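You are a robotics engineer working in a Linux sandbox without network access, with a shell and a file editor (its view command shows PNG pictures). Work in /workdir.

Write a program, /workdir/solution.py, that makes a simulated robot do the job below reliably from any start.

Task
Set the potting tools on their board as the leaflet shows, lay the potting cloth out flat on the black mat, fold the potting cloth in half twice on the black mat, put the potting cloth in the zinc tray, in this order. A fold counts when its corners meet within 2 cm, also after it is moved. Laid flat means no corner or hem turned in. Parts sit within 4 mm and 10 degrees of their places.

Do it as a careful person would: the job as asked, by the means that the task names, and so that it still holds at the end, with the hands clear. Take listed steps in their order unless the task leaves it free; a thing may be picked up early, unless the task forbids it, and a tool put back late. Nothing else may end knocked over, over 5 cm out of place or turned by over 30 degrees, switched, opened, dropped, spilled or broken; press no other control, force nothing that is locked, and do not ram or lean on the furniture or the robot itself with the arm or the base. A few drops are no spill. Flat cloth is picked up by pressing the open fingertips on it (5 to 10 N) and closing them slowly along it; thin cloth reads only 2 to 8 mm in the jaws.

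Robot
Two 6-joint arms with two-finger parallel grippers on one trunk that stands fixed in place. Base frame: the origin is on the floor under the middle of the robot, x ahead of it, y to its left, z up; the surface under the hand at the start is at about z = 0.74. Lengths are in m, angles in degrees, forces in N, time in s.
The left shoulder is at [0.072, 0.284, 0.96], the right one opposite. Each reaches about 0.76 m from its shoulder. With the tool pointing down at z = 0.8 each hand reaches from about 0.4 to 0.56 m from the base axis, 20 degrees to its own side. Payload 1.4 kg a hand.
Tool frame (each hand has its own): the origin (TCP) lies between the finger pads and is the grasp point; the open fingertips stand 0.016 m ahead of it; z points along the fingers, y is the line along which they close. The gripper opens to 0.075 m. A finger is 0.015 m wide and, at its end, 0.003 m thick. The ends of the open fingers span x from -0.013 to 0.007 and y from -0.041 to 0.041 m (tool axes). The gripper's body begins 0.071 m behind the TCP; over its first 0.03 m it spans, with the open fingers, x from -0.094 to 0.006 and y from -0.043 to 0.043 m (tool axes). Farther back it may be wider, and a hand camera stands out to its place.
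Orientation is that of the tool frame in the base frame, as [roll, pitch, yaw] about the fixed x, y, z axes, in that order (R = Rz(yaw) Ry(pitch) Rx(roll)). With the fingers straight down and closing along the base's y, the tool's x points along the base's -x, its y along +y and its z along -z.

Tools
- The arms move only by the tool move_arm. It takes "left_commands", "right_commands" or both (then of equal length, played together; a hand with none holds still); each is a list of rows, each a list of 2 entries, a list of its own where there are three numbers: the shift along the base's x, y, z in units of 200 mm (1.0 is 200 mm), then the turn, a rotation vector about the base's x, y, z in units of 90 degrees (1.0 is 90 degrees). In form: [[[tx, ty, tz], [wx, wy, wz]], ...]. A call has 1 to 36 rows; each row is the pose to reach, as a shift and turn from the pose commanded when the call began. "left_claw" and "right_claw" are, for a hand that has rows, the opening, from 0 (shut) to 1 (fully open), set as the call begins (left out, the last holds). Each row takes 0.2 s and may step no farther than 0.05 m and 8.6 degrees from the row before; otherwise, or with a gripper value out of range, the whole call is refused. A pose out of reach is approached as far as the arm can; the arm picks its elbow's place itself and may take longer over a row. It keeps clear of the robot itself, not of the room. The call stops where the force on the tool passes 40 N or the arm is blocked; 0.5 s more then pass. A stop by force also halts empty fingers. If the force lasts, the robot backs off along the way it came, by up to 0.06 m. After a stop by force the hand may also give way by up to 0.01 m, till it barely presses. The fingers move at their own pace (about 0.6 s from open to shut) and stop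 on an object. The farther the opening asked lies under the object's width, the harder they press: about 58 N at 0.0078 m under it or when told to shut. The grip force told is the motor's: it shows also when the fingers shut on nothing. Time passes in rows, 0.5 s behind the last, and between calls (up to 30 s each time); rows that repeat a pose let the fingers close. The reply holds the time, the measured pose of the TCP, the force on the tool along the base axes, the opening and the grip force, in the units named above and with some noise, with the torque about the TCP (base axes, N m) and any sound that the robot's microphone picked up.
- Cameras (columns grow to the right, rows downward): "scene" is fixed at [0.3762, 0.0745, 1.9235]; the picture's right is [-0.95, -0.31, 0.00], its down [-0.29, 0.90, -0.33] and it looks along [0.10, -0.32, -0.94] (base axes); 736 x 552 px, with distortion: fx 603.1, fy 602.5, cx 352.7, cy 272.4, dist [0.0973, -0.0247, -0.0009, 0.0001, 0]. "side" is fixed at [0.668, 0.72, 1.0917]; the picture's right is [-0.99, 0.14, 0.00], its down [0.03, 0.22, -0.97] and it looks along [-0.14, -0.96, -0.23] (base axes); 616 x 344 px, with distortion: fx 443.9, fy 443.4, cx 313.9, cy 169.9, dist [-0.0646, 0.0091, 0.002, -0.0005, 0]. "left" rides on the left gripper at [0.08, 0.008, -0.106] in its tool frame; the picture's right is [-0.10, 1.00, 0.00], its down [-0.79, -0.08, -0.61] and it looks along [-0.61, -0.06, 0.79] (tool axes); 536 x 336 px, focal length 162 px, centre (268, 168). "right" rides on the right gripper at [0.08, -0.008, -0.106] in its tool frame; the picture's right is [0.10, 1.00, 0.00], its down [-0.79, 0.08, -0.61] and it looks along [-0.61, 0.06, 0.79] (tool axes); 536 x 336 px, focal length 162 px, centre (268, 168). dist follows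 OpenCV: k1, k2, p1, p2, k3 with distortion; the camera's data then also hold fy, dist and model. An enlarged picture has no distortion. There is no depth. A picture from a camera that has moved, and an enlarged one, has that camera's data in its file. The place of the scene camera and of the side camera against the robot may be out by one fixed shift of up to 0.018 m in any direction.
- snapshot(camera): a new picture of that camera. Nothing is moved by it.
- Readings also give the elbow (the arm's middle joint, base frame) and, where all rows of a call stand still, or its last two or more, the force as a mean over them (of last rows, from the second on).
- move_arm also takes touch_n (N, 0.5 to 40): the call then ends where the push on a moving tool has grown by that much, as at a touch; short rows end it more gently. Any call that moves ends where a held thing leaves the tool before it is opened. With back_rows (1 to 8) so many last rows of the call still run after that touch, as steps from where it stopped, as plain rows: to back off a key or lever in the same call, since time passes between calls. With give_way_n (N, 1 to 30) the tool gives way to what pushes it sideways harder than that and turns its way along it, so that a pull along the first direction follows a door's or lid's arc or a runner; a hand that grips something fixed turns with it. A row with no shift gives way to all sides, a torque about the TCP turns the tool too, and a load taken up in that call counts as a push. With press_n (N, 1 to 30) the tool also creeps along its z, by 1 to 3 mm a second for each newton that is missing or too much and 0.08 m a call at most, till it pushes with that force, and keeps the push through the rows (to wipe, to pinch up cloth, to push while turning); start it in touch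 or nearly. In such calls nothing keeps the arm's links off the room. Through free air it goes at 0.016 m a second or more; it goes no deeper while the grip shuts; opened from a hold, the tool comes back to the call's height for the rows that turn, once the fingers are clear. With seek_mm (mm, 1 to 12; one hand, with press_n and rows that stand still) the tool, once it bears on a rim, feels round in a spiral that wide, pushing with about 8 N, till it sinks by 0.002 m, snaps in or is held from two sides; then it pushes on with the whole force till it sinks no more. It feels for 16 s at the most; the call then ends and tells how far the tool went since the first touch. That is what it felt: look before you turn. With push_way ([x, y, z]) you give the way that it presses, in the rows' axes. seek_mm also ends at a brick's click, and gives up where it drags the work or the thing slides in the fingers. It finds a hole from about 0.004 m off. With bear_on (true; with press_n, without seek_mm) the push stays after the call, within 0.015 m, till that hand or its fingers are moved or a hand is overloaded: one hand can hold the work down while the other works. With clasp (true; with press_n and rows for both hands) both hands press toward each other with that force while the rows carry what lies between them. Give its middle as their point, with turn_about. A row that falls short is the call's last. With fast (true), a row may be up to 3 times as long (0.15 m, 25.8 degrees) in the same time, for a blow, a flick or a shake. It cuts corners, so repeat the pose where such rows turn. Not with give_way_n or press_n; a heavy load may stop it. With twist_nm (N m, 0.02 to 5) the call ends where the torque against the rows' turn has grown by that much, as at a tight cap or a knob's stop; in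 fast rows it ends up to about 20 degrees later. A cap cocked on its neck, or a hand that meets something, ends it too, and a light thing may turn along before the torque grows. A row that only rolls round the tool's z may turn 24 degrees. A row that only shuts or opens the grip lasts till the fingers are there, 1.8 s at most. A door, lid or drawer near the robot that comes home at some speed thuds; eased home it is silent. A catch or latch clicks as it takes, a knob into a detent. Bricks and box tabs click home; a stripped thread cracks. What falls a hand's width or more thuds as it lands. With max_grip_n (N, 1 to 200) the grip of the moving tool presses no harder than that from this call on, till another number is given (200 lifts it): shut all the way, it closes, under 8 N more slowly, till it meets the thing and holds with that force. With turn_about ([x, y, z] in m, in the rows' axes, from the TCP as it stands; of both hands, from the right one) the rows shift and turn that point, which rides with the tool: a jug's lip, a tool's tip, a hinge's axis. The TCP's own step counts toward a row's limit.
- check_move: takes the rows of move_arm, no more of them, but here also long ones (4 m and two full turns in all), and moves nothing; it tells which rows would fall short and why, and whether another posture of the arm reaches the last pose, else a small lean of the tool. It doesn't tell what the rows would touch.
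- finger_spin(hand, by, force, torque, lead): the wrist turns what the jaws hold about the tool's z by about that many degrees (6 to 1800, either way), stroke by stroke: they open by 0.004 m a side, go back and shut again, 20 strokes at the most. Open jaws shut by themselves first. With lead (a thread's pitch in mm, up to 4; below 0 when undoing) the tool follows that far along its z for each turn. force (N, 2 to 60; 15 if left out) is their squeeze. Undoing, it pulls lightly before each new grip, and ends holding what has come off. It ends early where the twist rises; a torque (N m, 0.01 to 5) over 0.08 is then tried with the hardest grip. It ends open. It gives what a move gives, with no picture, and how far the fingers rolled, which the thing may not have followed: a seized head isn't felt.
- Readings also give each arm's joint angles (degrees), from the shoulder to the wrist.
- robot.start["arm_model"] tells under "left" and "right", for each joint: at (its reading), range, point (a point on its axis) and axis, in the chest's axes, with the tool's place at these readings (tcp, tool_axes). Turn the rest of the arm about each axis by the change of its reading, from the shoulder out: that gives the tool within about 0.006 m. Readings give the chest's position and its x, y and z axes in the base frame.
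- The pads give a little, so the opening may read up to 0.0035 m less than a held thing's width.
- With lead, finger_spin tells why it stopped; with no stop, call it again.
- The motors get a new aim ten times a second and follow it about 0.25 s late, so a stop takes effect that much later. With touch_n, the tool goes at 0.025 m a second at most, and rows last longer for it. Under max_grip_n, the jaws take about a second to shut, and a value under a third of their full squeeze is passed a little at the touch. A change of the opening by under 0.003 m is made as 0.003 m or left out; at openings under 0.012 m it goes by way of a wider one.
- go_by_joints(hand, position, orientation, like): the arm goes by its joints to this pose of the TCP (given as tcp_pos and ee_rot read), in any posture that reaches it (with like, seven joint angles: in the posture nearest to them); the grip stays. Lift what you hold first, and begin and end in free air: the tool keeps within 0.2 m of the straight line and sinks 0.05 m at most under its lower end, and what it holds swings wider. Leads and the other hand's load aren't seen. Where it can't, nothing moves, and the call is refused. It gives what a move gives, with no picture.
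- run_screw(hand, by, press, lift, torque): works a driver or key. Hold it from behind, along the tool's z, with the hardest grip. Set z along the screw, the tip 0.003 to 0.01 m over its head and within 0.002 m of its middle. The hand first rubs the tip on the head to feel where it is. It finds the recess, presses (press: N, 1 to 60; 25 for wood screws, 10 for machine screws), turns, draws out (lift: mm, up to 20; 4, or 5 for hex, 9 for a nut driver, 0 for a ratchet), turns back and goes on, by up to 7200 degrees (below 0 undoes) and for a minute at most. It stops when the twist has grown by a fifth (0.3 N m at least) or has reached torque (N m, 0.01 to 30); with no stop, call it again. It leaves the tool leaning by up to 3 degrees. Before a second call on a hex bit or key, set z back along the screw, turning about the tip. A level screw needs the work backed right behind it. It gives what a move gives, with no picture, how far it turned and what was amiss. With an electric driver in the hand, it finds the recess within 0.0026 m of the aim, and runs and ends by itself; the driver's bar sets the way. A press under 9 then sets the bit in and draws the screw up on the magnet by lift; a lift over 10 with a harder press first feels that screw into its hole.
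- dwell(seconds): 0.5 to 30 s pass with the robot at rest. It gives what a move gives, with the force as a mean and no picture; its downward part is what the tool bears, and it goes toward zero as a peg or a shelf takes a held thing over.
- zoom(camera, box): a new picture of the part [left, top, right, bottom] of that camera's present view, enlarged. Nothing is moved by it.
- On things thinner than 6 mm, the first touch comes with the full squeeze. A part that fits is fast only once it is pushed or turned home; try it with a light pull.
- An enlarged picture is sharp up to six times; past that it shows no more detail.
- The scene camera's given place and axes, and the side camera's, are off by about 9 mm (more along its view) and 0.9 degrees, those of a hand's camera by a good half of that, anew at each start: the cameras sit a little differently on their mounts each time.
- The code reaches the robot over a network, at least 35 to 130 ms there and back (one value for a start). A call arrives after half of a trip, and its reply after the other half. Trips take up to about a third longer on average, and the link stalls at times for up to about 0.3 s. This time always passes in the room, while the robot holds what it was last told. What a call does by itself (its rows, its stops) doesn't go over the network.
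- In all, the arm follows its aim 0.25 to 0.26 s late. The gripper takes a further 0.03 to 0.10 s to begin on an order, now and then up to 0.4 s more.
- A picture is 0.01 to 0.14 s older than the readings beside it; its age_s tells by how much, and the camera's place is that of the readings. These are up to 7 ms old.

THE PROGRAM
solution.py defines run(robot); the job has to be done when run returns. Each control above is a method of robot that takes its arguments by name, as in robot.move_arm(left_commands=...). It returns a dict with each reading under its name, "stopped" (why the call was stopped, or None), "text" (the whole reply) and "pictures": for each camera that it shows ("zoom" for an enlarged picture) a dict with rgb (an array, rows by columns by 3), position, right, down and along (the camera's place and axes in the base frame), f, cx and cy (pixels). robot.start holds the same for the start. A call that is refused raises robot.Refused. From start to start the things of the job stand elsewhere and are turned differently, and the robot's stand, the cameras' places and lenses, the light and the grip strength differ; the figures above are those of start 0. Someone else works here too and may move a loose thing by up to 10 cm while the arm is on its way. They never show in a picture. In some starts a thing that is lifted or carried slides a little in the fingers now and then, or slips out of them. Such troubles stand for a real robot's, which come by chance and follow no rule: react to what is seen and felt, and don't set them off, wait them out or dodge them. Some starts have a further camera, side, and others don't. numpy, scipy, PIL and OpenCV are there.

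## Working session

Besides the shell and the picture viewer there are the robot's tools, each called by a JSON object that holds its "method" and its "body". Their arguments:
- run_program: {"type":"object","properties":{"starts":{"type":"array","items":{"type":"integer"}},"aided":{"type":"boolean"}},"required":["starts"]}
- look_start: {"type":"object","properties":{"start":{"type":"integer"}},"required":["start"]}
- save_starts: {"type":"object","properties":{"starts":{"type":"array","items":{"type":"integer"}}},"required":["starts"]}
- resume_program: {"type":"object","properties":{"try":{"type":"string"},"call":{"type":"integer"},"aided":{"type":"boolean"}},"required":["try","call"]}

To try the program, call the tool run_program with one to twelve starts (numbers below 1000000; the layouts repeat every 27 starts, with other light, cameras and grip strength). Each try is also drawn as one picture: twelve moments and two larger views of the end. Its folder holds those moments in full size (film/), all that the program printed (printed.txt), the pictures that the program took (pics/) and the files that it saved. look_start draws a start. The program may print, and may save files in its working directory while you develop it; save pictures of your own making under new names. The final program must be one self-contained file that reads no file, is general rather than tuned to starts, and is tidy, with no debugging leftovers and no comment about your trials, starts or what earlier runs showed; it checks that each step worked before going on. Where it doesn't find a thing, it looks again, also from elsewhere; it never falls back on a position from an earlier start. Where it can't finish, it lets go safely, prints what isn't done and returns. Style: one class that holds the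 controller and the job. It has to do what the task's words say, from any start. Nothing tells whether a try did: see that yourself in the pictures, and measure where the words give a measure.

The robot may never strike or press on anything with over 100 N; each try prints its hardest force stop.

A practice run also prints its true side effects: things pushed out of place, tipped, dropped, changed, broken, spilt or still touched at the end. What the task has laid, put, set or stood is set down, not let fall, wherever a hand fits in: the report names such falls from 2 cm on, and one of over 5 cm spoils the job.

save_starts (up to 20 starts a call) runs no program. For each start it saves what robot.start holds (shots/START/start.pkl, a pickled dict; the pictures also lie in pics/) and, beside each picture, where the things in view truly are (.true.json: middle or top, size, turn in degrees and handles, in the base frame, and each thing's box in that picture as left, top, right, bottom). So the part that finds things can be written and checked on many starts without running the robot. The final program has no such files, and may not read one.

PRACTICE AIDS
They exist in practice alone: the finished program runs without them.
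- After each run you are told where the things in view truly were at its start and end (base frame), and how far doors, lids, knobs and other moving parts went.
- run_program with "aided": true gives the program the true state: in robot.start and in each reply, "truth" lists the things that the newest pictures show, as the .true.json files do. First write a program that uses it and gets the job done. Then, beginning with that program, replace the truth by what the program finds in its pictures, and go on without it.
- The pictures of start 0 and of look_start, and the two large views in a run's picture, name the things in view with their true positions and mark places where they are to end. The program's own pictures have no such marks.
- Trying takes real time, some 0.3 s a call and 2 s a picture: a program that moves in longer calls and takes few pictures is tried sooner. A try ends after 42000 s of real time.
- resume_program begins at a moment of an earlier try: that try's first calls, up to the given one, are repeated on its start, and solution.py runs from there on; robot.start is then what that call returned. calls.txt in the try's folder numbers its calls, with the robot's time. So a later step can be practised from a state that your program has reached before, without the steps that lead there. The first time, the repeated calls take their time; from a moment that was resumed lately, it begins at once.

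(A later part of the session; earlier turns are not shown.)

```bash
cd /workdir && grep -rn "def dev_pic" -A10 --include=*.py . | grep -v "^./tmp\|^./runs" | head -14; grep -n "^def spot_item" -A45 src/f_items.py; grep -n "^def squashed" -A10 src/f_items.py; grep -n "^def turned\|^def turn_about\|^def swung\|^def shifted\|^def nudged\|^def moved" -A5 src/a_geom.py; grep -n "ITEMS *=" src/*.py; cat dev.py | head -30
```

```text
./solution.py:3652:def dev_pic(j,kind,cam,it,P):
./solution.py-3653-    if not getattr(j,'keep',0): return
./solution.py-3654-    d=slim(cam);d['rgb']=cv2.imencode('.png',cam.rgb)[1];d['covered']=np.packbits(cam.covered)
./solution.py-3655-    pickle.dump(dict(kind=kind,cam=d,item=it.name,P=P,truth=dict(j.robot.truth),board=j.board,poses=dict(j.poses),gains=j.gains,tools={h:j.where(h) for h in HANDS}),open('p_%03d_%s.pkl'%(len(PICS),kind),'wb'));PICS.append(kind)
./solution.py-3656-def dev_area(j,cam,it,places,best):
./solution.py-3657-    if it.name in j.handled and best: k=getattr(j,'keep',0);j.keep=1;dev_pic(j,'area',cam,it,best.pose);j.keep=k
./solution.py-3658-import traceback
./solution.py-3659-VIEWS=[]
./solution.py-3660-def tcloth(j): return j.robot.truth.get('potting cloth') if hasattr(j.robot,'truth') else None
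./solution.py-3661-def keepv(j,v,tag,**more):
./solution.py-3662-    k='%03d_%s'%(len(VIEWS),tag);VIEWS.append(k)
--
--
--
232:def spot_item(cam, item, T, spread, axes=np.eye(3)):
233-    """Seeks and fits an item round a pose; the spread is of its turn and shift along the axes."""
234-    def doubt(poses):
235-        turns = Rotation.from_matrix(poses[:, :3, :3] @ T[:3, :3].T).as_rotvec()
236-        return 0.02 * ((np.hstack([turns @ axes, (poses[:, :3, 3] - T[:3, 3]) @ axes]) / spread) ** 2).sum(1)
237-
238-    spread, steps = np.array(spread), np.repeat([0.09, 0.003], 3)
239-    steps[spread < 0.4 * steps] = 0
240-    found = match_item(cam, item, poses_round(T, axes, 2.7 * spread, steps), steps, axes, doubt)
241-    return max((fit_item(cam, item, T, spread, axes, start) for start in (found, T)), key=lambda f: f.quality - doubt(f.pose[None])[0])
242-
243-
244-def rolled(angle):
245-    return pose(turn([angle, 0, 0]))
246-
247-
248-def tines_raised(cam, T):
249-    """How much more clearly the rake's tines show as lines that bend up than as lines that bend down; it takes a view from the side."""
250-    eye, poses, scores = apply(inverse(T), cam.T[:3, 3]), poses_round(T, T[:3, :3], [0, 0, 0.02, 0.004, 0, 0], [0, 0, 0.004, 0.001, 0, 0]), []
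251-    for ends in (((88, 0, 0), (99, 0, 0)), ((101, 0, 3), (104, 0, 10)), ((101, 0, -3), (104, 0, -10))):
252-        lines = np.vstack([np.linspace(*ends, 6) + [0, y, 0] for y in (-10, 0, 10)]) / 1000
253-        beside = 0.002 * unit(np.cross(np.subtract(*ends), eye - lines.mean(0)))
254-        left, middle, right = (np.log(sample(cam.image, project(cam, placed(poses, lines + s * beside))).mean(2) + 30) for s in (-1, 0, 1))
255-        ridge = np.abs(middle - np.median([left, middle, right], 0))
256-        scores.append((ridge / (ridge + 0.1)).mean(1))
257-    return ((scores[0] + scores[1]).max() - (scores[0] + scores[2]).max()) * (abs(eye[1]) > 0.35 * abs(eye[2]))
258-
259-
260-def roll_scores(cam, item, T):
261-    """How sharply the outline of a tool's blade shows for each of the ways in which the tool may lie."""
262-    scores = []
263-    for P in (T @ rolled(k * math.pi / 4) for k in item.eighths):
264-        edges, poses = silhouette(cam, P, item.blade, 0.001), poses_round(P, T[:3, :3], [0, 0, 0.02, 0.002, 0, 0], [0, 0, 0.004, 0.001, 0, 0])
265-        inner, outer = (sample(cam.image, project(cam, placed(poses, np.vstack([e.points + depth * e.normals for e in edges]))))
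266-                        for depth in (-0.0004, 0.0004))
267-        step = np.linalg.norm((inner - outer) / (inner + outer + 60), axis=2)
268-        scores.append((step / (step + 0.1)).mean(1).max() + (0.4 * tines_raised(cam, P) if 4 in item.eighths else 0.0))
269-    return np.array(scores)
270-
271-
272-def squashed(item, closing, gap):
273-    """An item as it looks when jaws that close along this axis of its own have pressed it to their gap."""
274-    main, by = item.parts[0], min(0.0, (gap + 0.001) / item.width - 1)
275-    main = NS(colour=main.colour, points=main.points + by * np.outer(main.points @ closing, closing))
276-    return NS(**{**vars(item), "parts": [main] + item.parts[1:]})
277-
272:def squashed(item, closing, gap):
273-    """An item as it looks when jaws that close along this axis of its own have pressed it to their gap."""
274-    main, by = item.parts[0], min(0.0, (gap + 0.001) / item.width - 1)
275-    main = NS(colour=main.colour, points=main.points + by * np.outer(main.points @ closing, closing))
276-    return NS(**{**vars(item), "parts": [main] + item.parts[1:]})
277-
278-
279-def pale_bar(cam, poses):
280-    """How clearly a handle shows at each of the poses that is lighter or warmer than the ground on all its sides."""
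281-    if "warmth" not in cam.maps:
282-        cam.maps["warmth"] = cv2.blur(cam.tones[..., 2] + 2 * (cam.tones[..., 0] - cam.tones[..., 1]), (3, 3))
73:def shifted(T, by):
74-    return pose(T[:3, :3], T[:3, 3] + np.asarray(by, float))
75-
76-
77-def blend(A, B, s):
78-    R = turn(s * turn_of(B[:3, :3] @ A[:3, :3].T)) @ A[:3, :3]
--
171:def moved_camera(cam, T):
172-    return NS(**{**vars(cam), "T": T})
173-
174-
175-def distortion(cam, n):
176-    k1, k2, p1, p2, k3 = cam.dist[:5]
import json,glob,sys,os,pickle
from PIL import Image
_src=''.join(open(f).read() for f in sorted(glob.glob('/workdir/src/[a-y]_*.py')));open('/workdir/tmp/_all.py','w').write(_src);exec(compile(_src,'/workdir/tmp/_all.py','exec'))
from tr import *
from tools_m import montage
np.set_printoptions(precision=4,suppress=True,linewidth=160)
def load(png):
    d=json.load(open(png[:-4]+'.json')); d['rgb']=np.array(Image.open(png).convert('RGB')); return camera_of(d)
def save(name,im): Image.fromarray(np.asarray(im).astype(np.uint8)).save(name)
def ortho(cam,T,x0,x1,y0,y1,res):
    xs=np.arange(x0,x1,res)+res/2; ys=np.arange(y1,y0,-res)-res/2
    X,Y=np.meshgrid(xs,ys); return sample(cam.rgb,project(cam,apply(T,np.stack([X,Y,0*X],-1))))

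def last(n=1):
    d=sorted(glob.glob('/workdir/runs/*'));k=sorted(set(os.path.basename(x)[:3] for x in d))[-n]
    return [x for x in d if os.path.basename(x).startswith(k)]
def cam_from(d,gain=None):
    c=NS(**d);develop(c,colour_gain(c.rgb) if gain is None else gain)
    return cover(c,d['covered']) if 'covered' in d else c
def dots(im,px,col=(0,255,255),r=0):
    for u in np.reshape(px,(-1,2)): cv2.circle(im,tuple(np.clip(np.round(u),-9999,9999).astype(int).tolist()),r,col,-1)
def draw_view(rgb,v,truth=None,text=True):
    im=np.ascontiguousarray(rgb[::-1]);H=im.shape[0]
    def px(p): q=(np.asarray(p)[:2]-v.origin)/PLAN_STEP;return int(q[0]),int(H-1-q[1])
    for c in v.corners:
        col=(0,255,0) if c.own>.5 else (255,128,0) if c.own>.1 else (0,128,255)
        for s in c.sides: cv2.line(im,px(c.tip),px(c.tip+.03*s),col,1)
        if text: cv2.putText(im,'%.1f s%.2f %d%d a%d'%(c.own,c.stripes,*c.insets,np.degrees(c.angle)),px(c.tip+[-.05,.006]),0,.42,col if c.own>.1 else (120,220,255),1)
    if truth is not None:
        for k,p in enumerate(truth): cv2.circle(im,px(p),3,(255,0,255),-1)
```

```bash
cd /workdir && grep -n "self.items *=" src/*.py; grep -n "def slim" -A3 solution.py; cat > t182.py <<'E'
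exec(open('dev.py').read())
from multiprocessing import Pool
log=lambda *a:None
import re
its=eval(re.search(r'self.items *= *(.*)',open('src/g_arms.py').read()).group(1)) if 0 else None
def one(f):
    d=pickle.load(open(f,'rb'))
    if d['item'] not in('air blower','squeeze bottle'): return None
    c=d['cam'];c['rgb']=cv2.imdecode(c['rgb'],1);c['covered']=np.unpackbits(c['covered'])[:c['rgb'].shape[0]*c['rgb'].shape[1]].reshape(c['rgb'].shape[:2])
    P=d['P'];hand=min(HANDS,key=lambda h:norm(d['tools'][h][:3,3]-P[:3,3]));T=d['tools'][hand]
    cam=cam_from(c,d['gains'][hand]);it=[i for i in ALL if i.name==d['item']][0]
    closing=unit(T[:3,1]*[1,1,0]);axes=np.array([np.cross(closing,UP),closing,UP]).T;o=[f[5:],d['item'][:3]]
    for a in(0,-.26,.26):
        R=turn(a*closing);S=pose(R,T[:3,3]-R@T[:3,3])@P
        fit=spot_item(cam,it,S,[0.005,0.09,0.008,0.006,0.0007,0.006],axes)
        o.append('%.2f/%.2f %.0f'%(fit.quality,fit.share,np.degrees(np.arccos(min(1,fit.pose[2,2])))))
    if '226' in f or '233' in f: save('tmp/h_%s_%s.png'%(f[14:17],f[-12:-9]),cam.rgb)
    return o
E
grep -n "^def .*items\|^def catalog\|^def make_\|^def tool" src/f_items.py
```

```text
3528:def slim(cam):
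3529-    return {k: v for k, v in vars(cam).items() if k not in ('image', 'tones', 'maps')}
3530-def things(r):
3531-    return {t['name']: t for t in r['truth']}
85:def tool_hold(x, width, depth):
```

```bash
cd /workdir && grep -n "self.items" src/g_arms.py src/r_job.py | head -3; grep -n "^def \|^[A-Z_]* =" src/f_items.py | head -24
```

```text
5:def lathed(profile, sides=32):
11:def lying(points):
15:def flat_head(outline, thick):
20:def wires(*lines):
25:def stands(T):
29:def spout_turned(cam, T):
48:def head_turned(cam, T):
57:def kit_item(name, seat, parts, **traits):
73:def upright(name, step, well, parts, grip_height, width, force, pointed=lambda cam, T: T):
85:def tool_hold(x, width, depth):
92:def hand_tool(name, step, head, blade, eighths=(0, 1, -1, 2), head_colour="grey+black", neck=0.004):
109:def shaft(end):
115:BOTTLE_GRIP = 0.061
117:BRISTLES = flat_head([(62, 8), (99, 11), (102, 0)], 5)
118:SPOUT = np.vstack([lying(lathed([(1, 2)], 6)) + [0, 0, 0.1145], lying(lathed([(19, 1.8)], 6)) + [0, 0, 0.1235]])
120:KIT = [
143:def convex_outline(cam, T, part):
150:def silhouette(cam, T, item, step=0.0025):
174:def outline_scores(cam, edges, poses, depth):
187:def poses_round(T, axes, ranges, steps):
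197:def match_item(cam, item, poses, steps, axes=np.eye(3), doubt=lambda poses: 0.0):
216:def fit_item(cam, item, T, spread, axes=np.eye(3), start=None):
232:def spot_item(cam, item, T, spread, axes=np.eye(3)):
244:def rolled(angle):
```

```bash
cd /workdir && cat >> t182.py <<'E'
ALL=KIT
if __name__=='__main__':
    with Pool(2) as p:
        for l in p.imap(one,sorted(glob.glob('runs/100*/p_*held.pkl'))):
            if l: print(*l,sep=' | ',flush=True)
E
timeout 100 python t182.py
```

```text
100_start224/p_001_held.pkl | squ | 0.48/0.53 0 | 0.43/0.42 4 | 0.47/0.50 2
100_start224/p_003_held.pkl | squ | 0.62/0.35 1 | 0.61/0.35 2 | 0.59/0.29 1
100_start224/p_005_held.pkl | squ | 0.76/0.66 2 | 0.75/0.64 2 | 0.67/0.48 2
100_start224/p_009_held.pkl | air | 0.43/0.34 4 | 0.44/0.34 9 | 0.44/0.36 1
100_start225/p_001_held.pkl | air | 0.41/0.30 3 | 0.35/0.23 13 | 0.45/0.34 7
100_start225/p_003_held.pkl | air | 0.53/0.37 1 | 0.41/0.27 4 | 0.54/0.37 4
100_start225/p_005_held.pkl | air | 0.53/0.41 0 | 0.44/0.32 4 | 0.50/0.35 6
100_start225/p_009_held.pkl | squ | 0.64/0.65 0 | 0.49/0.38 4 | 0.45/0.27 9
100_start225/p_011_held.pkl | squ | 0.76/0.71 0 | 0.77/0.73 1 | 0.74/0.67 1
100_start225/p_013_held.pkl | squ | 0.71/0.60 3 | 0.70/0.59 3 | 0.71/0.63 3
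100_start226/p_001_held.pkl | air | 0.40/0.34 2 | 0.29/0.22 12 | 0.36/0.32 10
100_start226/p_003_held.pkl | air | 0.34/0.25 1 | 0.26/0.18 14 | 0.29/0.19 10
100_start226/p_007_held.pkl | squ | 0.51/0.50 1 | 0.42/0.37 9 | 0.46/0.39 9
100_start226/p_009_held.pkl | squ | 0.41/0.41 1 | 0.39/0.29 11 | 0.37/0.34 11
100_start228/p_001_held.pkl | air | 0.53/0.45 0 | 0.26/0.18 15 | 0.55/0.44 1
100_start228/p_003_held.pkl | air | 0.56/0.46 1 | 0.41/0.29 6 | 0.59/0.48 1
100_start228/p_005_held.pkl | air | 0.51/0.40 1 | 0.38/0.27 6 | 0.53/0.40 4
100_start228/p_009_held.pkl | squ | 0.74/0.75 0 | 0.51/0.38 11 | 0.74/0.75 0
100_start228/p_011_held.pkl | squ | 0.72/0.65 1 | 0.72/0.64 1 | 0.72/0.65 0
100_start228/p_013_held.pkl | squ | 0.73/0.67 1 | 0.72/0.66 2 | 0.72/0.66 1
100_start229/p_001_held.pkl | air | 0.52/0.46 1 | 0.36/0.22 13 | 0.53/0.46 1
100_start229/p_003_held.pkl | air | 0.47/0.40 1 | 0.35/0.20 6 | 0.46/0.38 1
100_start229/p_005_held.pkl | air | 0.47/0.39 1 | 0.36/0.21 7 | 0.47/0.39 2
100_start229/p_009_held.pkl | squ | 0.76/0.73 1 | 0.72/0.66 1 | 0.70/0.66 2
100_start229/p_011_held.pkl | squ | 0.71/0.64 0 | 0.70/0.62 0 | 0.71/0.62 0
100_start229/p_013_held.pkl | squ | 0.73/0.69 1 | 0.70/0.64 1 | 0.70/0.62 1
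100_start230/p_001_held.pkl | air | 0.47/0.38 4 | 0.37/0.24 13 | 0.44/0.32 7
100_start230/p_003_held.pkl | air | 0.46/0.31 1 | 0.30/0.18 10 | 0.49/0.37 8
100_start230/p_005_held.pkl | air | 0.45/0.34 2 | 0.31/0.20 11 | 0.48/0.38 8
100_start230/p_009_held.pkl | squ | 0.74/0.77 1 | 0.73/0.74 1 | 0.75/0.78 0
100_start230/p_011_held.pkl | squ | 0.70/0.66 0 | 0.60/0.50 5 | 0.69/0.65 0
100_start230/p_013_held.pkl | squ | 0.61/0.50 1 | 0.57/0.44 5 | 0.62/0.52 1
100_start233/p_001_held.pkl | squ | 0.68/0.73 0 | 0.50/0.40 5 | 0.66/0.69 1
100_start233/p_003_held.pkl | squ | 0.82/0.73 1 | 0.81/0.72 1 | 0.82/0.74 1
100_start233/p_005_held.pkl | squ | 0.81/0.72 1 | 0.81/0.72 0 | 0.80/0.69 1
100_start233/p_009_held.pkl | air | 0.53/0.42 2 | 0.50/0.37 10 | 0.56/0.43 4
100_start233/p_011_held.pkl | air | 0.56/0.44 0 | 0.43/0.32 10 | 0.54/0.42 3
100_start233/p_013_held.pkl | air | 0.42/0.32 14 | 0.34/0.23 1 | 0.43/0.30 23
100_start233/p_014_held.pkl | air | 0.39/0.30 4 | 0.32/0.24 10 | 0.39/0.24 15
100_start233/p_016_held.pkl | air | 0.33/0.24 2 | 0.34/0.22 9 | 0.32/0.23 13
```

```bash
cd /workdir && sed -i 's/^PATIENCE = 8000/PATIENCE = 6500/' src/e_cloth_vision.py && ./fin.sh && python -c "import ast;ast.parse(open('solution.py').read());import solution;print('ok')" && grep -c "" solution.py && grep -n "DEV\|dev_\|log(\|pickle\|open(" solution.py | grep -v "np.log\|math.log" | head; grep -c "^class " solution.py; cp solution.py tmp/solution_101.py; rm -rf tmp/src_101; cp -r src tmp/src_101; diff <(cat tmp/solution_098.py) solution.py
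```

```text
unknown self: set() unused methods: {'__init__', 'perform'}
unused globals {'side', 'run', 'nominal_mount'}
ok
3452
205:# Ranges of log(red / green), log(blue / green) and log(green), with the softness of the first two.
1
1a2
> import collections
425c426,427
<     (box_outline((0, 0), BOARD_HALF - 0.008, 0.03)[0], "wood", 0.6),
---
>     (np.vstack([box_grid((TAG_X, y), (0.024, 0), 0.016) for y in TAGS.values()]), "wood", -0.3),
>     (box_outline((0, 0), BOARD_HALF - 0.008, 0.03)[0], "wood", 1.0),
446,449c448,452
<     """The board is sought with one of its tags, or of the handles in its filled slots, on that one's colour."""
<     marks = [(colour, x) for colour in ("blue", "purple", "red", "white") for x in (TAG_X, SLOT_X)[:1 + (colour in filled)]]
<     poses = np.concatenate([level_poses(places_of_colour(cam, colour, BOARD_Z, 0.01, "wood" * (colour == "white")), np.radians(np.arange(0, 360, 6)))
<                             @ pose(p=[-x, -TAGS[colour], 0]) for colour, x in marks])
---
>     """The board is sought with one of its tags, or of the handles in its filled slots, on that one's colour; or with its end on an edge of wood."""
>     marks = [(colour, "wood" * (colour == "white"), x, TAGS[colour])
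>              for colour in ("blue", "purple", "red", "white") for x in (TAG_X, SLOT_X)[:1 + (colour in filled)]]
>     poses = np.concatenate([level_poses(places_of_colour(cam, colour, BOARD_Z, 0.01, beside), np.radians(np.arange(0, 360, 6))) @ pose(p=[-x, -y, 0])
>                             for colour, beside, x, y in marks + [("wood", "table+mat", 0.0, BOARD_HALF[1] - 0.003)]])
451c454
<     return best_match(cam, pattern, poses, 0.012, 0.1, 12) if len(poses) else (None, 0.0)
---
>     return best_match(cam, pattern, poses, 0.012, 0.1, 20) if len(poses) else (None, 0.0)
686c689
< PATIENCE = 8000
---
> PATIENCE = 6500
1266a1270,1278
> def seek_past(cam, item, ground, known, toppled, decoys):
>     """Seeks an item; at a place where a hand has looked for it in vain, it has to show the more clearly each time."""
>     fit = seek_item(cam, item, ground, known, toppled)
>     misses = fit and sum(norm(fit.pose[:2, 3] - place) < 0.026 for place in decoys)
>     if misses and fit.quality < 0.54 + 0.06 * misses:
>         return seek_item(cam, item, ground[cKDTree(decoys).query(ground[:, :2])[0] > 0.026], known, toppled)
>     return fit
> 
> 
1309c1321,1322
<         self.poses, self.first_seen, self.rolls, self.decoys = {}, {}, {}, []
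---
>         self.poses, self.first_seen, self.rolls = {}, {}, {}
>         self.decoys, self.setbacks = collections.defaultdict(list), collections.defaultdict(list)
1856d1868
<             taken += [solid(P, (0, 0, 1), 0.02) for name, P in self.decoys if name == item.name]
1860,1862c1872,1873
<                 best = better(best, seek_item(cam, item, places, known))
<                 if item.upright and item.name in self.handled:
<                     best = better(best, seek_item(cam, item, places, known, toppled=True))
---
>                 for toppled in (False, True)[:1 + (item.upright and item.name in self.handled)]:
>                     best = better(best, seek_past(cam, item, places, known, toppled, self.decoys[item.name]))
1866c1877
<                 self.decoys = [d for d in self.decoys if d[0] != item.name]
---
>                 self.decoys[item.name].clear()
1983c1994
<         """What it costs a hand to come to an item and to leave it, for item poses that stand on one level."""
---
>         """What it costs a hand to come to an item and to leave it, for item poses that stand on one level; more in a way that has failed."""
1990a2002
>         failed = sum(np.maximum(1.3 - np.linalg.norm((T - S) * [1, 1, 1, 20], axis=(1, 2)), 0) for S in self.setbacks[hand, item.name])
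1992c2004
<                 + 100 * np.maximum(0.02 - room, 0) + 50 * ((slack < 0.03) | (room < 0.001)))
---
>                 + 100 * np.maximum(0.02 - room, 0) + 50 * ((slack < 0.03) | (room < 0.001)) + 2.5 * failed)
2128c2140
<                 self.decoys.append((item.name, self.poses.pop(item.name)))
---
>                 self.decoys[item.name].append(self.poses.pop(item.name)[:2, 3])
2182a2195,2201
>     def has_tipped(self, hand, item, grasp):
>         """Looks whether a tall item has tipped in the fingers, as it does when its foot meets the rim of its well."""
>         if item.rest < 0.04 or not self.holds(hand, item):
>             return False
>         self.look_in_hand(hand, item, grasp)
>         return self.poses[item.name][2, 2] < math.cos(0.15)
> 
2192c2211
<             grasp, target = self.look_in_hand(hand, item, grasp), move.target
---
>             grasp, target, tipped = self.look_in_hand(hand, item, grasp), move.target, False
2196c2215,2217
<                 if (self.lower_item(hand, item, target @ grasp) or not move.final or attempt == 8) and self.holds(hand, item):
---
>                 down = self.lower_item(hand, item, target @ grasp)
>                 tipped = move.final and self.has_tipped(hand, item, grasp)
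>                 if ((down and not tipped) or not move.final or attempt == 8) and self.holds(hand, item):
2200c2221,2222
<             if seat is None or attempt % 3 == 2:
---
>             if seat is None or tipped or attempt % 3 == 2:
>                 grasp = inverse(self.poses[item.name]) @ self.where(hand) if tipped else grasp
2262c2284,2287
<             if grasp is not None and (roll or item.name in self.rolls):
---
>             if grasp is None:
>                 self.setbacks[move.hand, item.name].append(move.start @ move.grasp)
>                 break
>             if roll or item.name in self.rolls:
2265c2290
<             move = None if grasp is None else self.deliver(held, move, grasp)
---
>             move = self.deliver(held, move, grasp)
```

{"method": "run_program", "body": {"starts": [236,237,238,239,240,241,242,243,244,245,246,247], "aided": false}}

```text
start 236: the program ran to its end; ended at 2323 s after 1356 calls; force stops 0; side effects: none; picture: runs/101_start236/film.png
truly, at the start (base frame, m): tool board middle [0.423, 0.352, 0.751], turned 14.0 degrees; red mini spade middle [0.595, -0.318, 0.755], turned -177.0 degrees; yellow mini rake middle [0.605, -0.48, 0.755], turned -177.0 degrees; blue mini brush middle [0.595, -0.264, 0.755], turned -177.0 degrees; purple mini dibber middle [0.603, -0.426, 0.754], turned -177.0 degrees; white mini fork middle [0.598, -0.372, 0.754], turned -177.0 degrees; squeeze bottle middle [0.466, -0.342, 0.808], turned 93.0 degrees; air blower middle [0.462, -0.268, 0.802], turned 93.0 degrees; sealed powder tub middle [0.47, -0.416, 0.768], turned 93.0 degrees; twine spool middle [0.474, -0.49, 0.769], turned 93.0 degrees; potting cloth middle [0.38, -0.008, 0.762], its own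 corners [[0.308, 0.091, 0.743], [0.37, 0.005, 0.743], [0.441, -0.151, 0.743], [0.339, 0.066, 0.752]], 19% lying open; black mat top [0.386, -0.05, 0.742], turned -90.0 degrees; kit tray top [0.553, -0.374, 0.745], turned 93.0 degrees
truly, at the end (base frame, m): tool board middle [0.423, 0.352, 0.751], turned 14.0 degrees; red mini spade middle [0.454, 0.207, 0.765], turned 14.0 degrees; yellow mini rake middle [0.443, 0.244, 0.766], turned 14.0 degrees; blue mini brush middle [0.432, 0.284, 0.764], turned 14.0 degrees; purple mini dibber middle [0.423, 0.322, 0.764], turned 13.0 degrees; white mini fork middle [0.416, 0.361, 0.764], turned 14.0 degrees; squeeze bottle middle [0.348, 0.475, 0.811], turned 10.0 degrees; air blower middle [0.43, 0.495, 0.804], turned 12.0 degrees; sealed powder tub middle [0.365, 0.407, 0.772], turned 11.0 degrees; twine spool middle [0.446, 0.427, 0.774], turned 15.0 degrees; potting cloth middle [0.553, -0.376, 0.749], its own corners [[0.475, -0.28, 0.747], [0.487, -0.277, 0.764], [0.489, -0.265, 0.752], [0.493, -0.267, 0.747]], 27% lying open; black mat top [0.386, -0.05, 0.742], turned -90.0 degrees; kit tray top [0.554, -0.378, 0.745], turned 93.0 degrees
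The job is done.

start 237: the program ran to its end; ended at 1962 s after 1185 calls; force stops 4, the hardest at 43 N; side effects: none; picture: runs/101_start237/film.png
truly, at the start (base frame, m): tool board middle [0.483, 0.59, 0.751], turned -177.0 degrees; red mini spade middle [0.523, -0.248, 0.753], turned 90.0 degrees; yellow mini rake middle [0.361, -0.25, 0.754], turned 90.0 degrees; blue mini brush middle [0.577, -0.25, 0.753], turned 90.0 degrees; purple mini dibber middle [0.415, -0.25, 0.753], turned 90.0 degrees; white mini fork middle [0.469, -0.248, 0.753], turned 90.0 degrees; squeeze bottle middle [0.505, -0.118, 0.807], turned 0.0 degrees; air blower middle [0.579, -0.117, 0.8], turned 0.0 degrees; sealed powder tub middle [0.431, -0.118, 0.767], turned 0.0 degrees; twine spool middle [0.357, -0.119, 0.769], turned 0.0 degrees; potting cloth middle [0.398, 0.185, 0.767], its own corners [[0.29, 0.256, 0.743], [0.379, 0.18, 0.743], [0.498, 0.078, 0.743], [0.345, 0.243, 0.762]], 19% lying open; kit tray top [0.468, -0.203, 0.744], turned 0.0 degrees; zinc tray middle [0.468, -0.203, 0.748], turned 0.0 degrees
truly, at the end (base frame, m): tool board middle [0.483, 0.589, 0.751], turned -177.0 degrees; red mini spade middle [0.478, 0.739, 0.763], turned -177.0 degrees; yellow mini rake middle [0.484, 0.702, 0.765], turned -177.0 degrees; blue mini brush middle [0.487, 0.658, 0.764], turned -176.0 degrees; purple mini dibber middle [0.488, 0.621, 0.764], turned -177.0 degrees; white mini fork middle [0.489, 0.58, 0.764], turned -177.0 degrees; squeeze bottle middle [0.532, 0.458, 0.813], turned -177.0 degrees; air blower middle [0.448, 0.451, 0.806], turned -178.0 degrees; sealed powder tub middle [0.527, 0.527, 0.773], turned -172.0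 degrees; twine spool middle [0.445, 0.522, 0.774], turned -179.0 degrees; potting cloth middle [0.468, -0.204, 0.747], its own corners [[0.394, -0.098, 0.746], [0.396, -0.105, 0.745], [0.398, -0.109, 0.75], [0.401, -0.095, 0.747]], 27% lying open; black mat top [0.436, 0.2, 0.742], turned -90.0 degrees; kit tray top [0.469, -0.203, 0.744], turned 0.0 degrees
The job is done.

start 238: the program ran to its end; ended at 1469 s after 889 calls; force stops 0; side effects: none; picture: runs/101_start238/film.png
truly, at the start (base frame, m): tool board middle [0.507, 0.335, 0.752], turned -18.0 degrees; red mini spade middle [0.571, -0.34, 0.754], turned 81.0 degrees; yellow mini rake middle [0.411, -0.314, 0.755], turned 81.0 degrees; blue mini brush middle [0.624, -0.351, 0.754], turned 81.0 degrees; purple mini dibber middle [0.464, -0.324, 0.754], turned 81.0 degrees; white mini fork middle [0.518, -0.33, 0.754], turned 81.0 degrees; squeeze bottle middle [0.575, -0.209, 0.809], turned -9.0 degrees; air blower middle [0.648, -0.221, 0.802], turned -9.0 degrees; sealed powder tub middle [0.502, -0.196, 0.769], turned -9.0 degrees; twine spool middle [0.429, -0.184, 0.771], turned -9.0 degrees; potting cloth middle [0.507, 0.031, 0.766], its own corners [[0.403, 0.115, 0.743], [0.492, 0.038, 0.743], [0.601, -0.092, 0.743], [0.475, 0.079, 0.77]], 19% lying open; black mat top [0.486, 0.05, 0.742], turned -90.0 degrees; kit tray top [0.525, -0.286, 0.745], turned -9.0 degrees; zinc tray middle [0.525, -0.286, 0.749], turned -9.0 degrees
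truly, at the end (base frame, m): tool board middle [0.529, 0.336, 0.752], turned -17.0 degrees; red mini spade middle [0.479, 0.197, 0.766], turned -17.0 degrees; yellow mini rake middle [0.49, 0.235, 0.767], turned -17.0 degrees; blue mini brush middle [0.501, 0.274, 0.765], turned -17.0 degrees; purple mini dibber middle [0.513, 0.312, 0.765], turned -17.0 degrees; white mini fork middle [0.529, 0.349, 0.764], turned -17.0 degrees; squeeze bottle middle [0.53, 0.48, 0.811], turned -23.0 degrees; air blower middle [0.609, 0.456, 0.805], turned -15.0 degrees; sealed powder tub middle [0.51, 0.413, 0.772], turned -18.0 degrees; twine spool middle [0.589, 0.388, 0.774], turned -18.0 degrees; potting cloth middle [0.522, -0.292, 0.748], its own corners [[0.456, -0.187, 0.747], [0.461, -0.187, 0.753], [0.466, -0.18, 0.753], [0.467, -0.181, 0.751]], 27% lying open; black mat top [0.486, 0.05, 0.742], turned -90.0 degrees; kit tray top [0.53, -0.291, 0.745], turned -8.0 degrees
The job is done.

start 239: the program ran to its end; ended at 1735 s after 1060 calls; force stops 0; side effects: none; picture: runs/101_start239/film.png
truly, at the start (base frame, m): tool board middle [0.506, 0.44, 0.751], turned 14.0 degrees; red mini spade middle [0.473, -0.411, 0.753], turned -5.0 degrees; yellow mini rake middle [0.486, -0.249, 0.754], turned -5.0 degrees; blue mini brush middle [0.466, -0.465, 0.753], turned -5.0 degrees; purple mini dibber middle [0.481, -0.303, 0.753], turned -5.0 degrees; white mini fork middle [0.478, -0.357, 0.753], turned -5.0 degrees; squeeze bottle middle [0.604, -0.405, 0.807], turned -95.0 degrees; air blower middle [0.597, -0.479, 0.8], turned -95.0 degrees; sealed powder tub middle [0.611, -0.332, 0.767], turned -95.0 degrees; twine spool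 middle [0.617, -0.258, 0.769], turned -95.0 degrees; potting cloth middle [0.456, 0.016, 0.765], its own corners [[0.358, 0.098, 0.749], [0.441, 0.023, 0.743], [0.541, -0.096, 0.743], [0.409, 0.055, 0.782]], 20% lying open; black mat top [0.436, 0.1, 0.742], turned -90.0 degrees; kit tray top [0.523, -0.361, 0.744], turned -95.0 degrees; zinc tray middle [0.523, -0.361, 0.748], turned -95.0 degrees
truly, at the end (base frame, m): tool board middle [0.505, 0.462, 0.751], turned 16.0 degrees; red mini spade middle [0.539, 0.318, 0.765], turned 16.0 degrees; yellow mini rake middle [0.527, 0.356, 0.766], turned 16.0 degrees; blue mini brush middle [0.515, 0.394, 0.765], turned 16.0 degrees; purple mini dibber middle [0.506, 0.433, 0.764], turned 16.0 degrees; white mini fork middle [0.496, 0.472, 0.764], turned 16.0 degrees; squeeze bottle middle [0.427, 0.583, 0.811], turned 6.0 degrees; air blower middle [0.508, 0.607, 0.804], turned 16.0 degrees; sealed powder tub middle [0.446, 0.516, 0.772], turned 12.0 degrees; twine spool middle [0.526, 0.539, 0.774], turned 16.0 degrees; potting cloth middle [0.521, -0.366, 0.747], its own corners [[0.448, -0.26, 0.747], [0.451, -0.263, 0.745], [0.449, -0.265, 0.749], [0.469, -0.279, 0.748]], 27% lying open; black mat top [0.436, 0.1, 0.742], turned -90.0 degrees; kit tray top [0.523, -0.361, 0.744], turned -95.0 degrees
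The job is done.

start 240: the program ran to its end; ended at 1700 s after 1002 calls; force stops 0; side effects: none; picture: runs/101_start240/film.png
truly, at the start (base frame, m): tool board middle [0.358, 0.545, 0.751], turned -22.0 degrees; red mini spade middle [0.493, -0.239, 0.753], turned -174.0 degrees; yellow mini rake middle [0.51, -0.4, 0.754], turned -174.0 degrees; blue mini brush middle [0.49, -0.185, 0.753], turned -174.0 degrees; purple mini dibber middle [0.505, -0.347, 0.753], turned -174.0 degrees; white mini fork middle [0.498, -0.293, 0.753], turned -174.0 degrees; squeeze bottle middle [0.365, -0.269, 0.807], turned 96.0 degrees; air blower middle [0.358, -0.195, 0.8], turned 96.0 degrees; sealed powder tub middle [0.372, -0.343, 0.767], turned 96.0 degrees; twine spool middle [0.38, -0.416, 0.769], turned 96.0 degrees; potting cloth middle [0.471, 0.133, 0.773], its own corners [[0.371, 0.185, 0.749], [0.467, 0.125, 0.743], [0.583, 0.063, 0.743], [0.389, 0.17, 0.781]], 16% lying open; black mat top [0.386, 0.15, 0.742], turned -90.0 degrees; kit tray top [0.453, -0.297, 0.744], turned 96.0 degrees; zinc tray middle [0.453, -0.297, 0.748], turned 96.0 degrees
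truly, at the end (base frame, m): tool board middle [0.365, 0.56, 0.751], turned -23.0 degrees; red mini spade middle [0.302, 0.422, 0.765], turned -23.0 degrees; yellow mini rake middle [0.317, 0.461, 0.766], turned -22.0 degrees; blue mini brush middle [0.329, 0.497, 0.764], turned -23.0 degrees; purple mini dibber middle [0.348, 0.534, 0.764], turned -23.0 degrees; white mini fork middle [0.365, 0.57, 0.764], turned -23.0 degrees; squeeze bottle middle [0.377, 0.703, 0.811], turned -23.0 degrees; air blower middle [0.455, 0.669, 0.804], turned -24.0 degrees; sealed powder tub middle [0.35, 0.639, 0.772], turned -22.0 degrees; twine spool middle [0.427, 0.606, 0.774], turned -23.0 degrees; potting cloth middle [0.452, -0.294, 0.747], its own corners [[0.373, -0.197, 0.747], [0.374, -0.196, 0.745], [0.367, -0.205, 0.745], [0.372, -0.202, 0.749]], 26% lying open; black mat top [0.386, 0.15, 0.742], turned -90.0 degrees; kit tray top [0.453, -0.297, 0.744], turned 96.0 degrees
The job is done.

start 241: the program ran to its end; ended at 1533 s after 882 calls; force stops 0; side effects: none; picture: runs/101_start241/film.png
truly, at the start (base frame, m): tool board middle [0.403, 0.68, 0.75], turned -60.0 degrees; red mini spade middle [0.622, -0.174, 0.754], turned 124.0 degrees; yellow mini rake middle [0.488, -0.265, 0.755], turned 125.0 degrees; blue mini brush middle [0.668, -0.145, 0.754], turned 124.0 degrees; purple mini dibber middle [0.534, -0.235, 0.754], turned 124.0 degrees; white mini fork middle [0.577, -0.204, 0.754], turned 124.0 degrees; squeeze bottle middle [0.536, -0.075, 0.808], turned 34.0 degrees; air blower middle [0.597, -0.034, 0.802], turned 34.0 degrees; sealed powder tub middle [0.474, -0.116, 0.769], turned 34.0 degrees; twine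 spool middle [0.413, -0.157, 0.77], turned 34.0 degrees; potting cloth middle [0.411, 0.271, 0.766], its own corners [[0.296, 0.319, 0.745], [0.404, 0.267, 0.743], [0.534, 0.191, 0.743], [0.336, 0.323, 0.762]], 19% lying open; black mat top [0.386, 0.25, 0.742], turned -90.0 degrees; kit tray top [0.552, -0.166, 0.745], turned 34.0 degrees; zinc tray middle [0.552, -0.166, 0.749], turned 34.0 degrees
truly, at the end (base frame, m): tool board middle [0.403, 0.68, 0.75], turned -60.0 degrees; red mini spade middle [0.272, 0.611, 0.763], turned -60.0 degrees; yellow mini rake middle [0.306, 0.631, 0.764], turned -60.0 degrees; blue mini brush middle [0.339, 0.654, 0.763], turned -60.0 degrees; purple mini dibber middle [0.375, 0.672, 0.763], turned -60.0 degrees; white mini fork middle [0.409, 0.691, 0.763], turned -60.0 degrees; squeeze bottle middle [0.502, 0.784, 0.811], turned -58.0 degrees; air blower middle [0.542, 0.712, 0.804], turned -60.0 degrees; sealed powder tub middle [0.44, 0.75, 0.772], turned -59.0 degrees; twine spool middle [0.482, 0.677, 0.773], turned -60.0 degrees; potting cloth middle [0.572, -0.19, 0.747], its own corners [[0.578, -0.067, 0.745], [0.583, -0.064, 0.746], [0.587, -0.066, 0.75], [0.582, -0.07, 0.753]], 27% lying open; black mat top [0.386, 0.25, 0.742], turned -90.0 degrees; kit tray top [0.568, -0.193, 0.744], turned 33.0 degrees
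The job is done.

start 242: the program ran to its end; ended at 2262 s after 1311 calls; force stops 0; side effects: none; picture: runs/101_start242/film.png
truly, at the start (base frame, m): tool board middle [0.524, 0.33, 0.751], turned 157.0 degrees; red mini spade middle [0.414, -0.475, 0.753], turned -12.0 degrees; yellow mini rake middle [0.447, -0.317, 0.754], turned -12.0 degrees; blue mini brush middle [0.4, -0.527, 0.753], turned -12.0 degrees; purple mini dibber middle [0.435, -0.369, 0.753], turned -12.0 degrees; white mini fork middle [0.425, -0.422, 0.753], turned -12.0 degrees; squeeze bottle middle [0.545, -0.486, 0.807], turned -102.0 degrees; air blower middle [0.529, -0.559, 0.8], turned -102.0 degrees; sealed powder tub middle [0.56, -0.414, 0.767], turned -102.0 degrees; twine spool middle [0.576, -0.342, 0.769], turned -102.0 degrees; potting cloth middle [0.555, -0.045, 0.767], its own corners [[0.461, 0.036, 0.744], [0.549, -0.06, 0.743], [0.64, -0.163, 0.743], [0.507, 0.006, 0.772]], 19% lying open; black mat top [0.486, 0.0, 0.742], turned -90.0 degrees; kit tray top [0.469, -0.432, 0.744], turned -102.0 degrees; zinc tray middle [0.469, -0.432, 0.748], turned -102.0 degrees
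truly, at the end (base frame, m): tool board middle [0.539, 0.367, 0.751], turned 159.0 degrees; red mini spade middle [0.598, 0.504, 0.763], turned 161.0 degrees; yellow mini rake middle [0.585, 0.467, 0.765], turned 159.0 degrees; blue mini brush middle [0.572, 0.432, 0.764], turned 159.0 degrees; purple mini dibber middle [0.557, 0.394, 0.764], turned 159.0 degrees; white mini fork middle [0.54, 0.354, 0.764], turned 159.0 degrees; squeeze bottle middle [0.53, 0.226, 0.813], turned 158.0 degrees; air blower middle [0.451, 0.257, 0.806], turned 158.0 degrees; sealed powder tub middle [0.554, 0.291, 0.773], turned 157.0 degrees; twine spool middle [0.477, 0.321, 0.774], turned 159.0 degrees; potting cloth middle [0.47, -0.435, 0.747], its own corners [[0.408, -0.327, 0.745], [0.417, -0.335, 0.763], [0.417, -0.321, 0.751], [0.417, -0.319, 0.745]], 27% lying open; black mat top [0.486, 0.0, 0.742], turned -90.0 degrees; kit tray top [0.469, -0.432, 0.744], turned -102.0 degrees
The job is done.

start 243: the program ran to its end; ended at 2395 s after 1385 calls; force stops 0; side effects: none; picture: runs/101_start243/film.png
truly, at the start (base frame, m): tool board middle [0.71, -0.031, 0.75], turned -32.0 degrees; red mini spade middle [0.221, -0.808, 0.753], turned 48.0 degrees; yellow mini rake middle [0.099, -0.701, 0.754], turned 48.0 degrees; blue mini brush middle [0.259, -0.846, 0.753], turned 48.0 degrees; purple mini dibber middle [0.139, -0.737, 0.753], turned 48.0 degrees; white mini fork middle [0.181, -0.772, 0.753], turned 48.0 degrees; squeeze bottle middle [0.295, -0.7, 0.807], turned -42.0 degrees; air blower middle [0.35, -0.749, 0.8], turned -42.0 degrees; sealed powder tub middle [0.24, -0.65, 0.767], turned -42.0 degrees; twine spool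 middle [0.185, -0.601, 0.769], turned -42.0 degrees; potting cloth middle [0.306, -0.308, 0.765], its own corners [[0.324, -0.184, 0.75], [0.304, -0.301, 0.743], [0.292, -0.449, 0.743], [0.31, -0.214, 0.779]], 21% lying open; black mat top [0.379, -0.308, 0.742], turned -135.0 degrees; kit tray top [0.211, -0.738, 0.744], turned -42.0 degrees; zinc tray middle [0.211, -0.738, 0.748], turned -42.0 degrees
truly, at the end (base frame, m): tool board middle [0.694, 0.002, 0.75], turned -24.0 degrees; red mini spade middle [0.627, -0.13, 0.763], turned -24.0 degrees; yellow mini rake middle [0.642, -0.094, 0.764], turned -25.0 degrees; blue mini brush middle [0.657, -0.058, 0.763], turned -26.0 degrees; purple mini dibber middle [0.674, -0.022, 0.763], turned -26.0 degrees; white mini fork middle [0.692, 0.014, 0.763], turned -24.0 degrees; squeeze bottle middle [0.709, 0.144, 0.811], turned -24.0 degrees; air blower middle [0.786, 0.11, 0.804], turned -22.0 degrees; sealed powder tub middle [0.681, 0.08, 0.772], turned -23.0 degrees; twine spool middle [0.757, 0.046, 0.773], turned -24.0 degrees; potting cloth middle [0.21, -0.739, 0.748], its own corners [[0.216, -0.613, 0.746], [0.223, -0.612, 0.747], [0.215, -0.618, 0.752], [0.212, -0.617, 0.745]], 26% lying open; black mat top [0.379, -0.308, 0.742], turned -135.0 degrees; kit tray top [0.211, -0.738, 0.744], turned -42.0 degrees; zinc tray middle [0.211, -0.738, 0.748], turned -42.0 degrees
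The job is done.

start 244: the program ran to its end; ended at 2129 s after 1284 calls; force stops 0; side effects: none; picture: runs/101_start244/film.png
truly, at the start (base frame, m): tool board middle [0.442, 0.427, 0.751], turned -147.0 degrees; red mini spade middle [0.462, -0.362, 0.753], turned -13.0 degrees; yellow mini rake middle [0.497, -0.204, 0.754], turned -13.0 degrees; blue mini brush middle [0.448, -0.414, 0.753], turned -13.0 degrees; purple mini dibber middle [0.484, -0.256, 0.753], turned -13.0 degrees; white mini fork middle [0.474, -0.309, 0.753], turned -13.0 degrees; squeeze bottle middle [0.593, -0.374, 0.807], turned -103.0 degrees; air blower middle [0.576, -0.446, 0.8], turned -103.0 degrees; sealed powder tub middle [0.609, -0.302, 0.767], turned -103.0 degrees; twine spool middle [0.625, -0.23, 0.769], turned -103.0 degrees; potting cloth middle [0.44, 0.089, 0.764], its own corners [[0.339, 0.162, 0.743], [0.428, 0.092, 0.743], [0.546, 0.012, 0.743], [0.366, 0.131, 0.77]], 20% lying open; black mat top [0.436, 0.1, 0.742], turned -90.0 degrees; kit tray top [0.518, -0.319, 0.744], turned -103.0 degrees; zinc tray middle [0.518, -0.319, 0.748], turned -103.0 degrees
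truly, at the end (base frame, m): tool board middle [0.429, 0.45, 0.751], turned -149.0 degrees; red mini spade middle [0.358, 0.58, 0.764], turned -149.0 degrees; yellow mini rake middle [0.376, 0.548, 0.765], turned -149.0 degrees; blue mini brush middle [0.401, 0.513, 0.764], turned -149.0 degrees; purple mini dibber middle [0.42, 0.48, 0.764], turned -149.0 degrees; white mini fork middle [0.44, 0.445, 0.764], turned -149.0 degrees; squeeze bottle middle [0.537, 0.357, 0.813], turned -148.0 degrees; air blower middle [0.463, 0.314, 0.806], turned -150.0 degrees; sealed powder tub middle [0.501, 0.416, 0.773], turned -148.0 degrees; twine spool middle [0.428, 0.372, 0.775], turned -153.0 degrees; potting cloth middle [0.509, -0.315, 0.747], its own corners [[0.452, -0.206, 0.745], [0.46, -0.2, 0.751], [0.458, -0.201, 0.753], [0.458, -0.205, 0.759]], 27% lying open; black mat top [0.436, 0.1, 0.742], turned -90.0 degrees; kit tray top [0.519, -0.32, 0.744], turned -103.0 degrees
The job is done.

start 245: the program ran to its end; ended at 1600 s after 967 calls; force stops 0; side effects: none; picture: runs/101_start245/film.png
truly, at the start (base frame, m): tool board middle [0.337, 0.545, 0.751], turned -30.0 degrees; red mini spade middle [0.58, -0.22, 0.754], turned 157.0 degrees; yellow mini rake middle [0.519, -0.37, 0.755], turned 157.0 degrees; blue mini brush middle [0.603, -0.17, 0.754], turned 157.0 degrees; purple mini dibber middle [0.54, -0.32, 0.754], turned 158.0 degrees; white mini fork middle [0.559, -0.269, 0.754], turned 158.0 degrees; squeeze bottle middle [0.453, -0.186, 0.808], turned 67.0 degrees; air blower middle [0.482, -0.117, 0.802], turned 67.0 degrees; sealed powder tub middle [0.425, -0.254, 0.769], turned 67.0 degrees; twine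 spool middle [0.397, -0.322, 0.77], turned 67.0 degrees; potting cloth middle [0.363, 0.199, 0.772], its own corners [[0.261, 0.248, 0.748], [0.362, 0.195, 0.743], [0.501, 0.137, 0.744], [0.282, 0.238, 0.779]], 18% lying open; black mat top [0.386, 0.15, 0.742], turned -90.0 degrees; kit tray top [0.518, -0.252, 0.745], turned 67.0 degrees; zinc tray middle [0.518, -0.252, 0.749], turned 67.0 degrees
truly, at the end (base frame, m): tool board middle [0.351, 0.567, 0.751], turned -31.0 degrees; red mini spade middle [0.268, 0.439, 0.765], turned -31.0 degrees; yellow mini rake middle [0.289, 0.475, 0.766], turned -31.0 degrees; blue mini brush middle [0.307, 0.51, 0.764], turned -31.0 degrees; purple mini dibber middle [0.331, 0.546, 0.764], turned -30.0 degrees; white mini fork middle [0.354, 0.579, 0.764], turned -31.0 degrees; squeeze bottle middle [0.384, 0.705, 0.811], turned -34.0 degrees; air blower middle [0.456, 0.664, 0.804], turned -31.0 degrees; sealed powder tub middle [0.348, 0.646, 0.772], turned -32.0 degrees; twine spool middle [0.422, 0.603, 0.774], turned -33.0 degrees; potting cloth middle [0.532, -0.253, 0.749], its own corners [[0.499, -0.13, 0.748], [0.496, -0.135, 0.747], [0.492, -0.136, 0.751], [0.507, -0.131, 0.749]], 27% lying open; black mat top [0.386, 0.15, 0.742], turned -90.0 degrees; kit tray top [0.527, -0.253, 0.745], turned 68.0 degrees
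The job is done.

start 246: the program ran to its end; ended at 1380 s after 847 calls; force stops 0; side effects: none; picture: runs/101_start246/film.png
truly, at the start (base frame, m): tool board middle [0.325, 0.517, 0.751], turned 158.0 degrees; red mini spade middle [0.553, -0.136, 0.755], turned -165.0 degrees; yellow mini rake middle [0.597, -0.292, 0.755], turned -165.0 degrees; blue mini brush middle [0.54, -0.084, 0.755], turned -165.0 degrees; purple mini dibber middle [0.583, -0.24, 0.754], turned -165.0 degrees; white mini fork middle [0.567, -0.189, 0.754], turned -165.0 degrees; squeeze bottle middle [0.431, -0.188, 0.808], turned 105.0 degrees; air blower middle [0.412, -0.116, 0.802], turned 105.0 degrees; sealed powder tub middle [0.451, -0.259, 0.768], turned 105.0 degrees; twine spool middle [0.471, -0.331, 0.769], turned 105.0 degrees; potting cloth middle [0.403, 0.189, 0.764], its own corners [[0.318, 0.282, 0.751], [0.393, 0.177, 0.743], [0.482, 0.076, 0.743], [0.383, 0.258, 0.777]], 20% lying open; black mat top [0.386, 0.15, 0.742], turned -90.0 degrees; kit tray top [0.523, -0.2, 0.745], turned 105.0 degrees; zinc tray middle [0.523, -0.2, 0.749], turned 105.0 degrees
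truly, at the end (base frame, m): tool board middle [0.338, 0.553, 0.751], turned 158.0 degrees; red mini spade middle [0.398, 0.692, 0.763], turned 158.0 degrees; yellow mini rake middle [0.384, 0.653, 0.765], turned 159.0 degrees; blue mini brush middle [0.372, 0.616, 0.764], turned 158.0 degrees; purple mini dibber middle [0.356, 0.576, 0.764], turned 159.0 degrees; white mini fork middle [0.339, 0.542, 0.764], turned 159.0 degrees; squeeze bottle middle [0.328, 0.411, 0.813], turned 159.0 degrees; air blower middle [0.25, 0.441, 0.806], turned 159.0 degrees; sealed powder tub middle [0.354, 0.475, 0.773], turned 159.0 degrees; twine spool middle [0.275, 0.507, 0.774], turned 161.0 degrees; potting cloth middle [0.519, -0.198, 0.748], its own corners [[0.443, -0.097, 0.754], [0.45, -0.093, 0.754], [0.444, -0.102, 0.757], [0.447, -0.101, 0.747]], 27% lying open; black mat top [0.386, 0.15, 0.742], turned -90.0 degrees; kit tray top [0.526, -0.201, 0.745], turned 105.0 degrees
The job is done.

start 247: the program ran to its end; ended at 2375 s after 1434 calls; force stops 0; side effects: none; picture: runs/101_start247/film.png
truly, at the start (base frame, m): tool board middle [0.463, 0.447, 0.751], turned 4.0 degrees; red mini spade middle [0.459, -0.204, 0.754], turned -76.0 degrees; yellow mini rake middle [0.616, -0.163, 0.756], turned -76.0 degrees; blue mini brush middle [0.406, -0.216, 0.754], turned -76.0 degrees; purple mini dibber middle [0.563, -0.176, 0.755], turned -76.0 degrees; white mini fork middle [0.512, -0.191, 0.755], turned -76.0 degrees; squeeze bottle middle [0.508, -0.327, 0.808], turned -166.0 degrees; air blower middle [0.437, -0.345, 0.8], turned -166.0 degrees; sealed powder tub middle [0.58, -0.308, 0.768], turned -166.0 degrees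; twine spool middle [0.651, -0.289, 0.77], turned -166.0 degrees; potting cloth middle [0.575, 0.129, 0.765], its own corners [[0.484, 0.213, 0.751], [0.563, 0.134, 0.743], [0.667, 0.026, 0.743], [0.54, 0.199, 0.773]], 20% lying open; black mat top [0.536, 0.1, 0.742], turned -90.0 degrees; kit tray top [0.523, -0.235, 0.745], turned -166.0 degrees; zinc tray middle [0.523, -0.235, 0.749], turned -166.0 degrees
truly, at the end (base frame, m): tool board middle [0.461, 0.485, 0.751], turned 4.0 degrees; red mini spade middle [0.466, 0.336, 0.765], turned 5.0 degrees; yellow mini rake middle [0.46, 0.377, 0.766], turned 4.0 degrees; blue mini brush middle [0.458, 0.413, 0.765], turned 4.0 degrees; purple mini dibber middle [0.456, 0.457, 0.764], turned 4.0 degrees; white mini fork middle [0.455, 0.496, 0.764], turned 4.0 degrees; squeeze bottle middle [0.408, 0.619, 0.811], turned 1.0 degrees; air blower middle [0.495, 0.625, 0.804], turned 5.0 degrees; sealed powder tub middle [0.413, 0.548, 0.772], turned 6.0 degrees; twine spool middle [0.497, 0.555, 0.774], turned 1.0 degrees; potting cloth middle [0.536, -0.244, 0.748], its own corners [[0.584, -0.13, 0.748], [0.59, -0.127, 0.75], [0.58, -0.129, 0.755], [0.58, -0.13, 0.747]], 27% lying open; black mat top [0.536, 0.1, 0.742], turned -90.0 degrees; kit tray top [0.523, -0.246, 0.745], turned -167.0 degrees
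The job is done.
```

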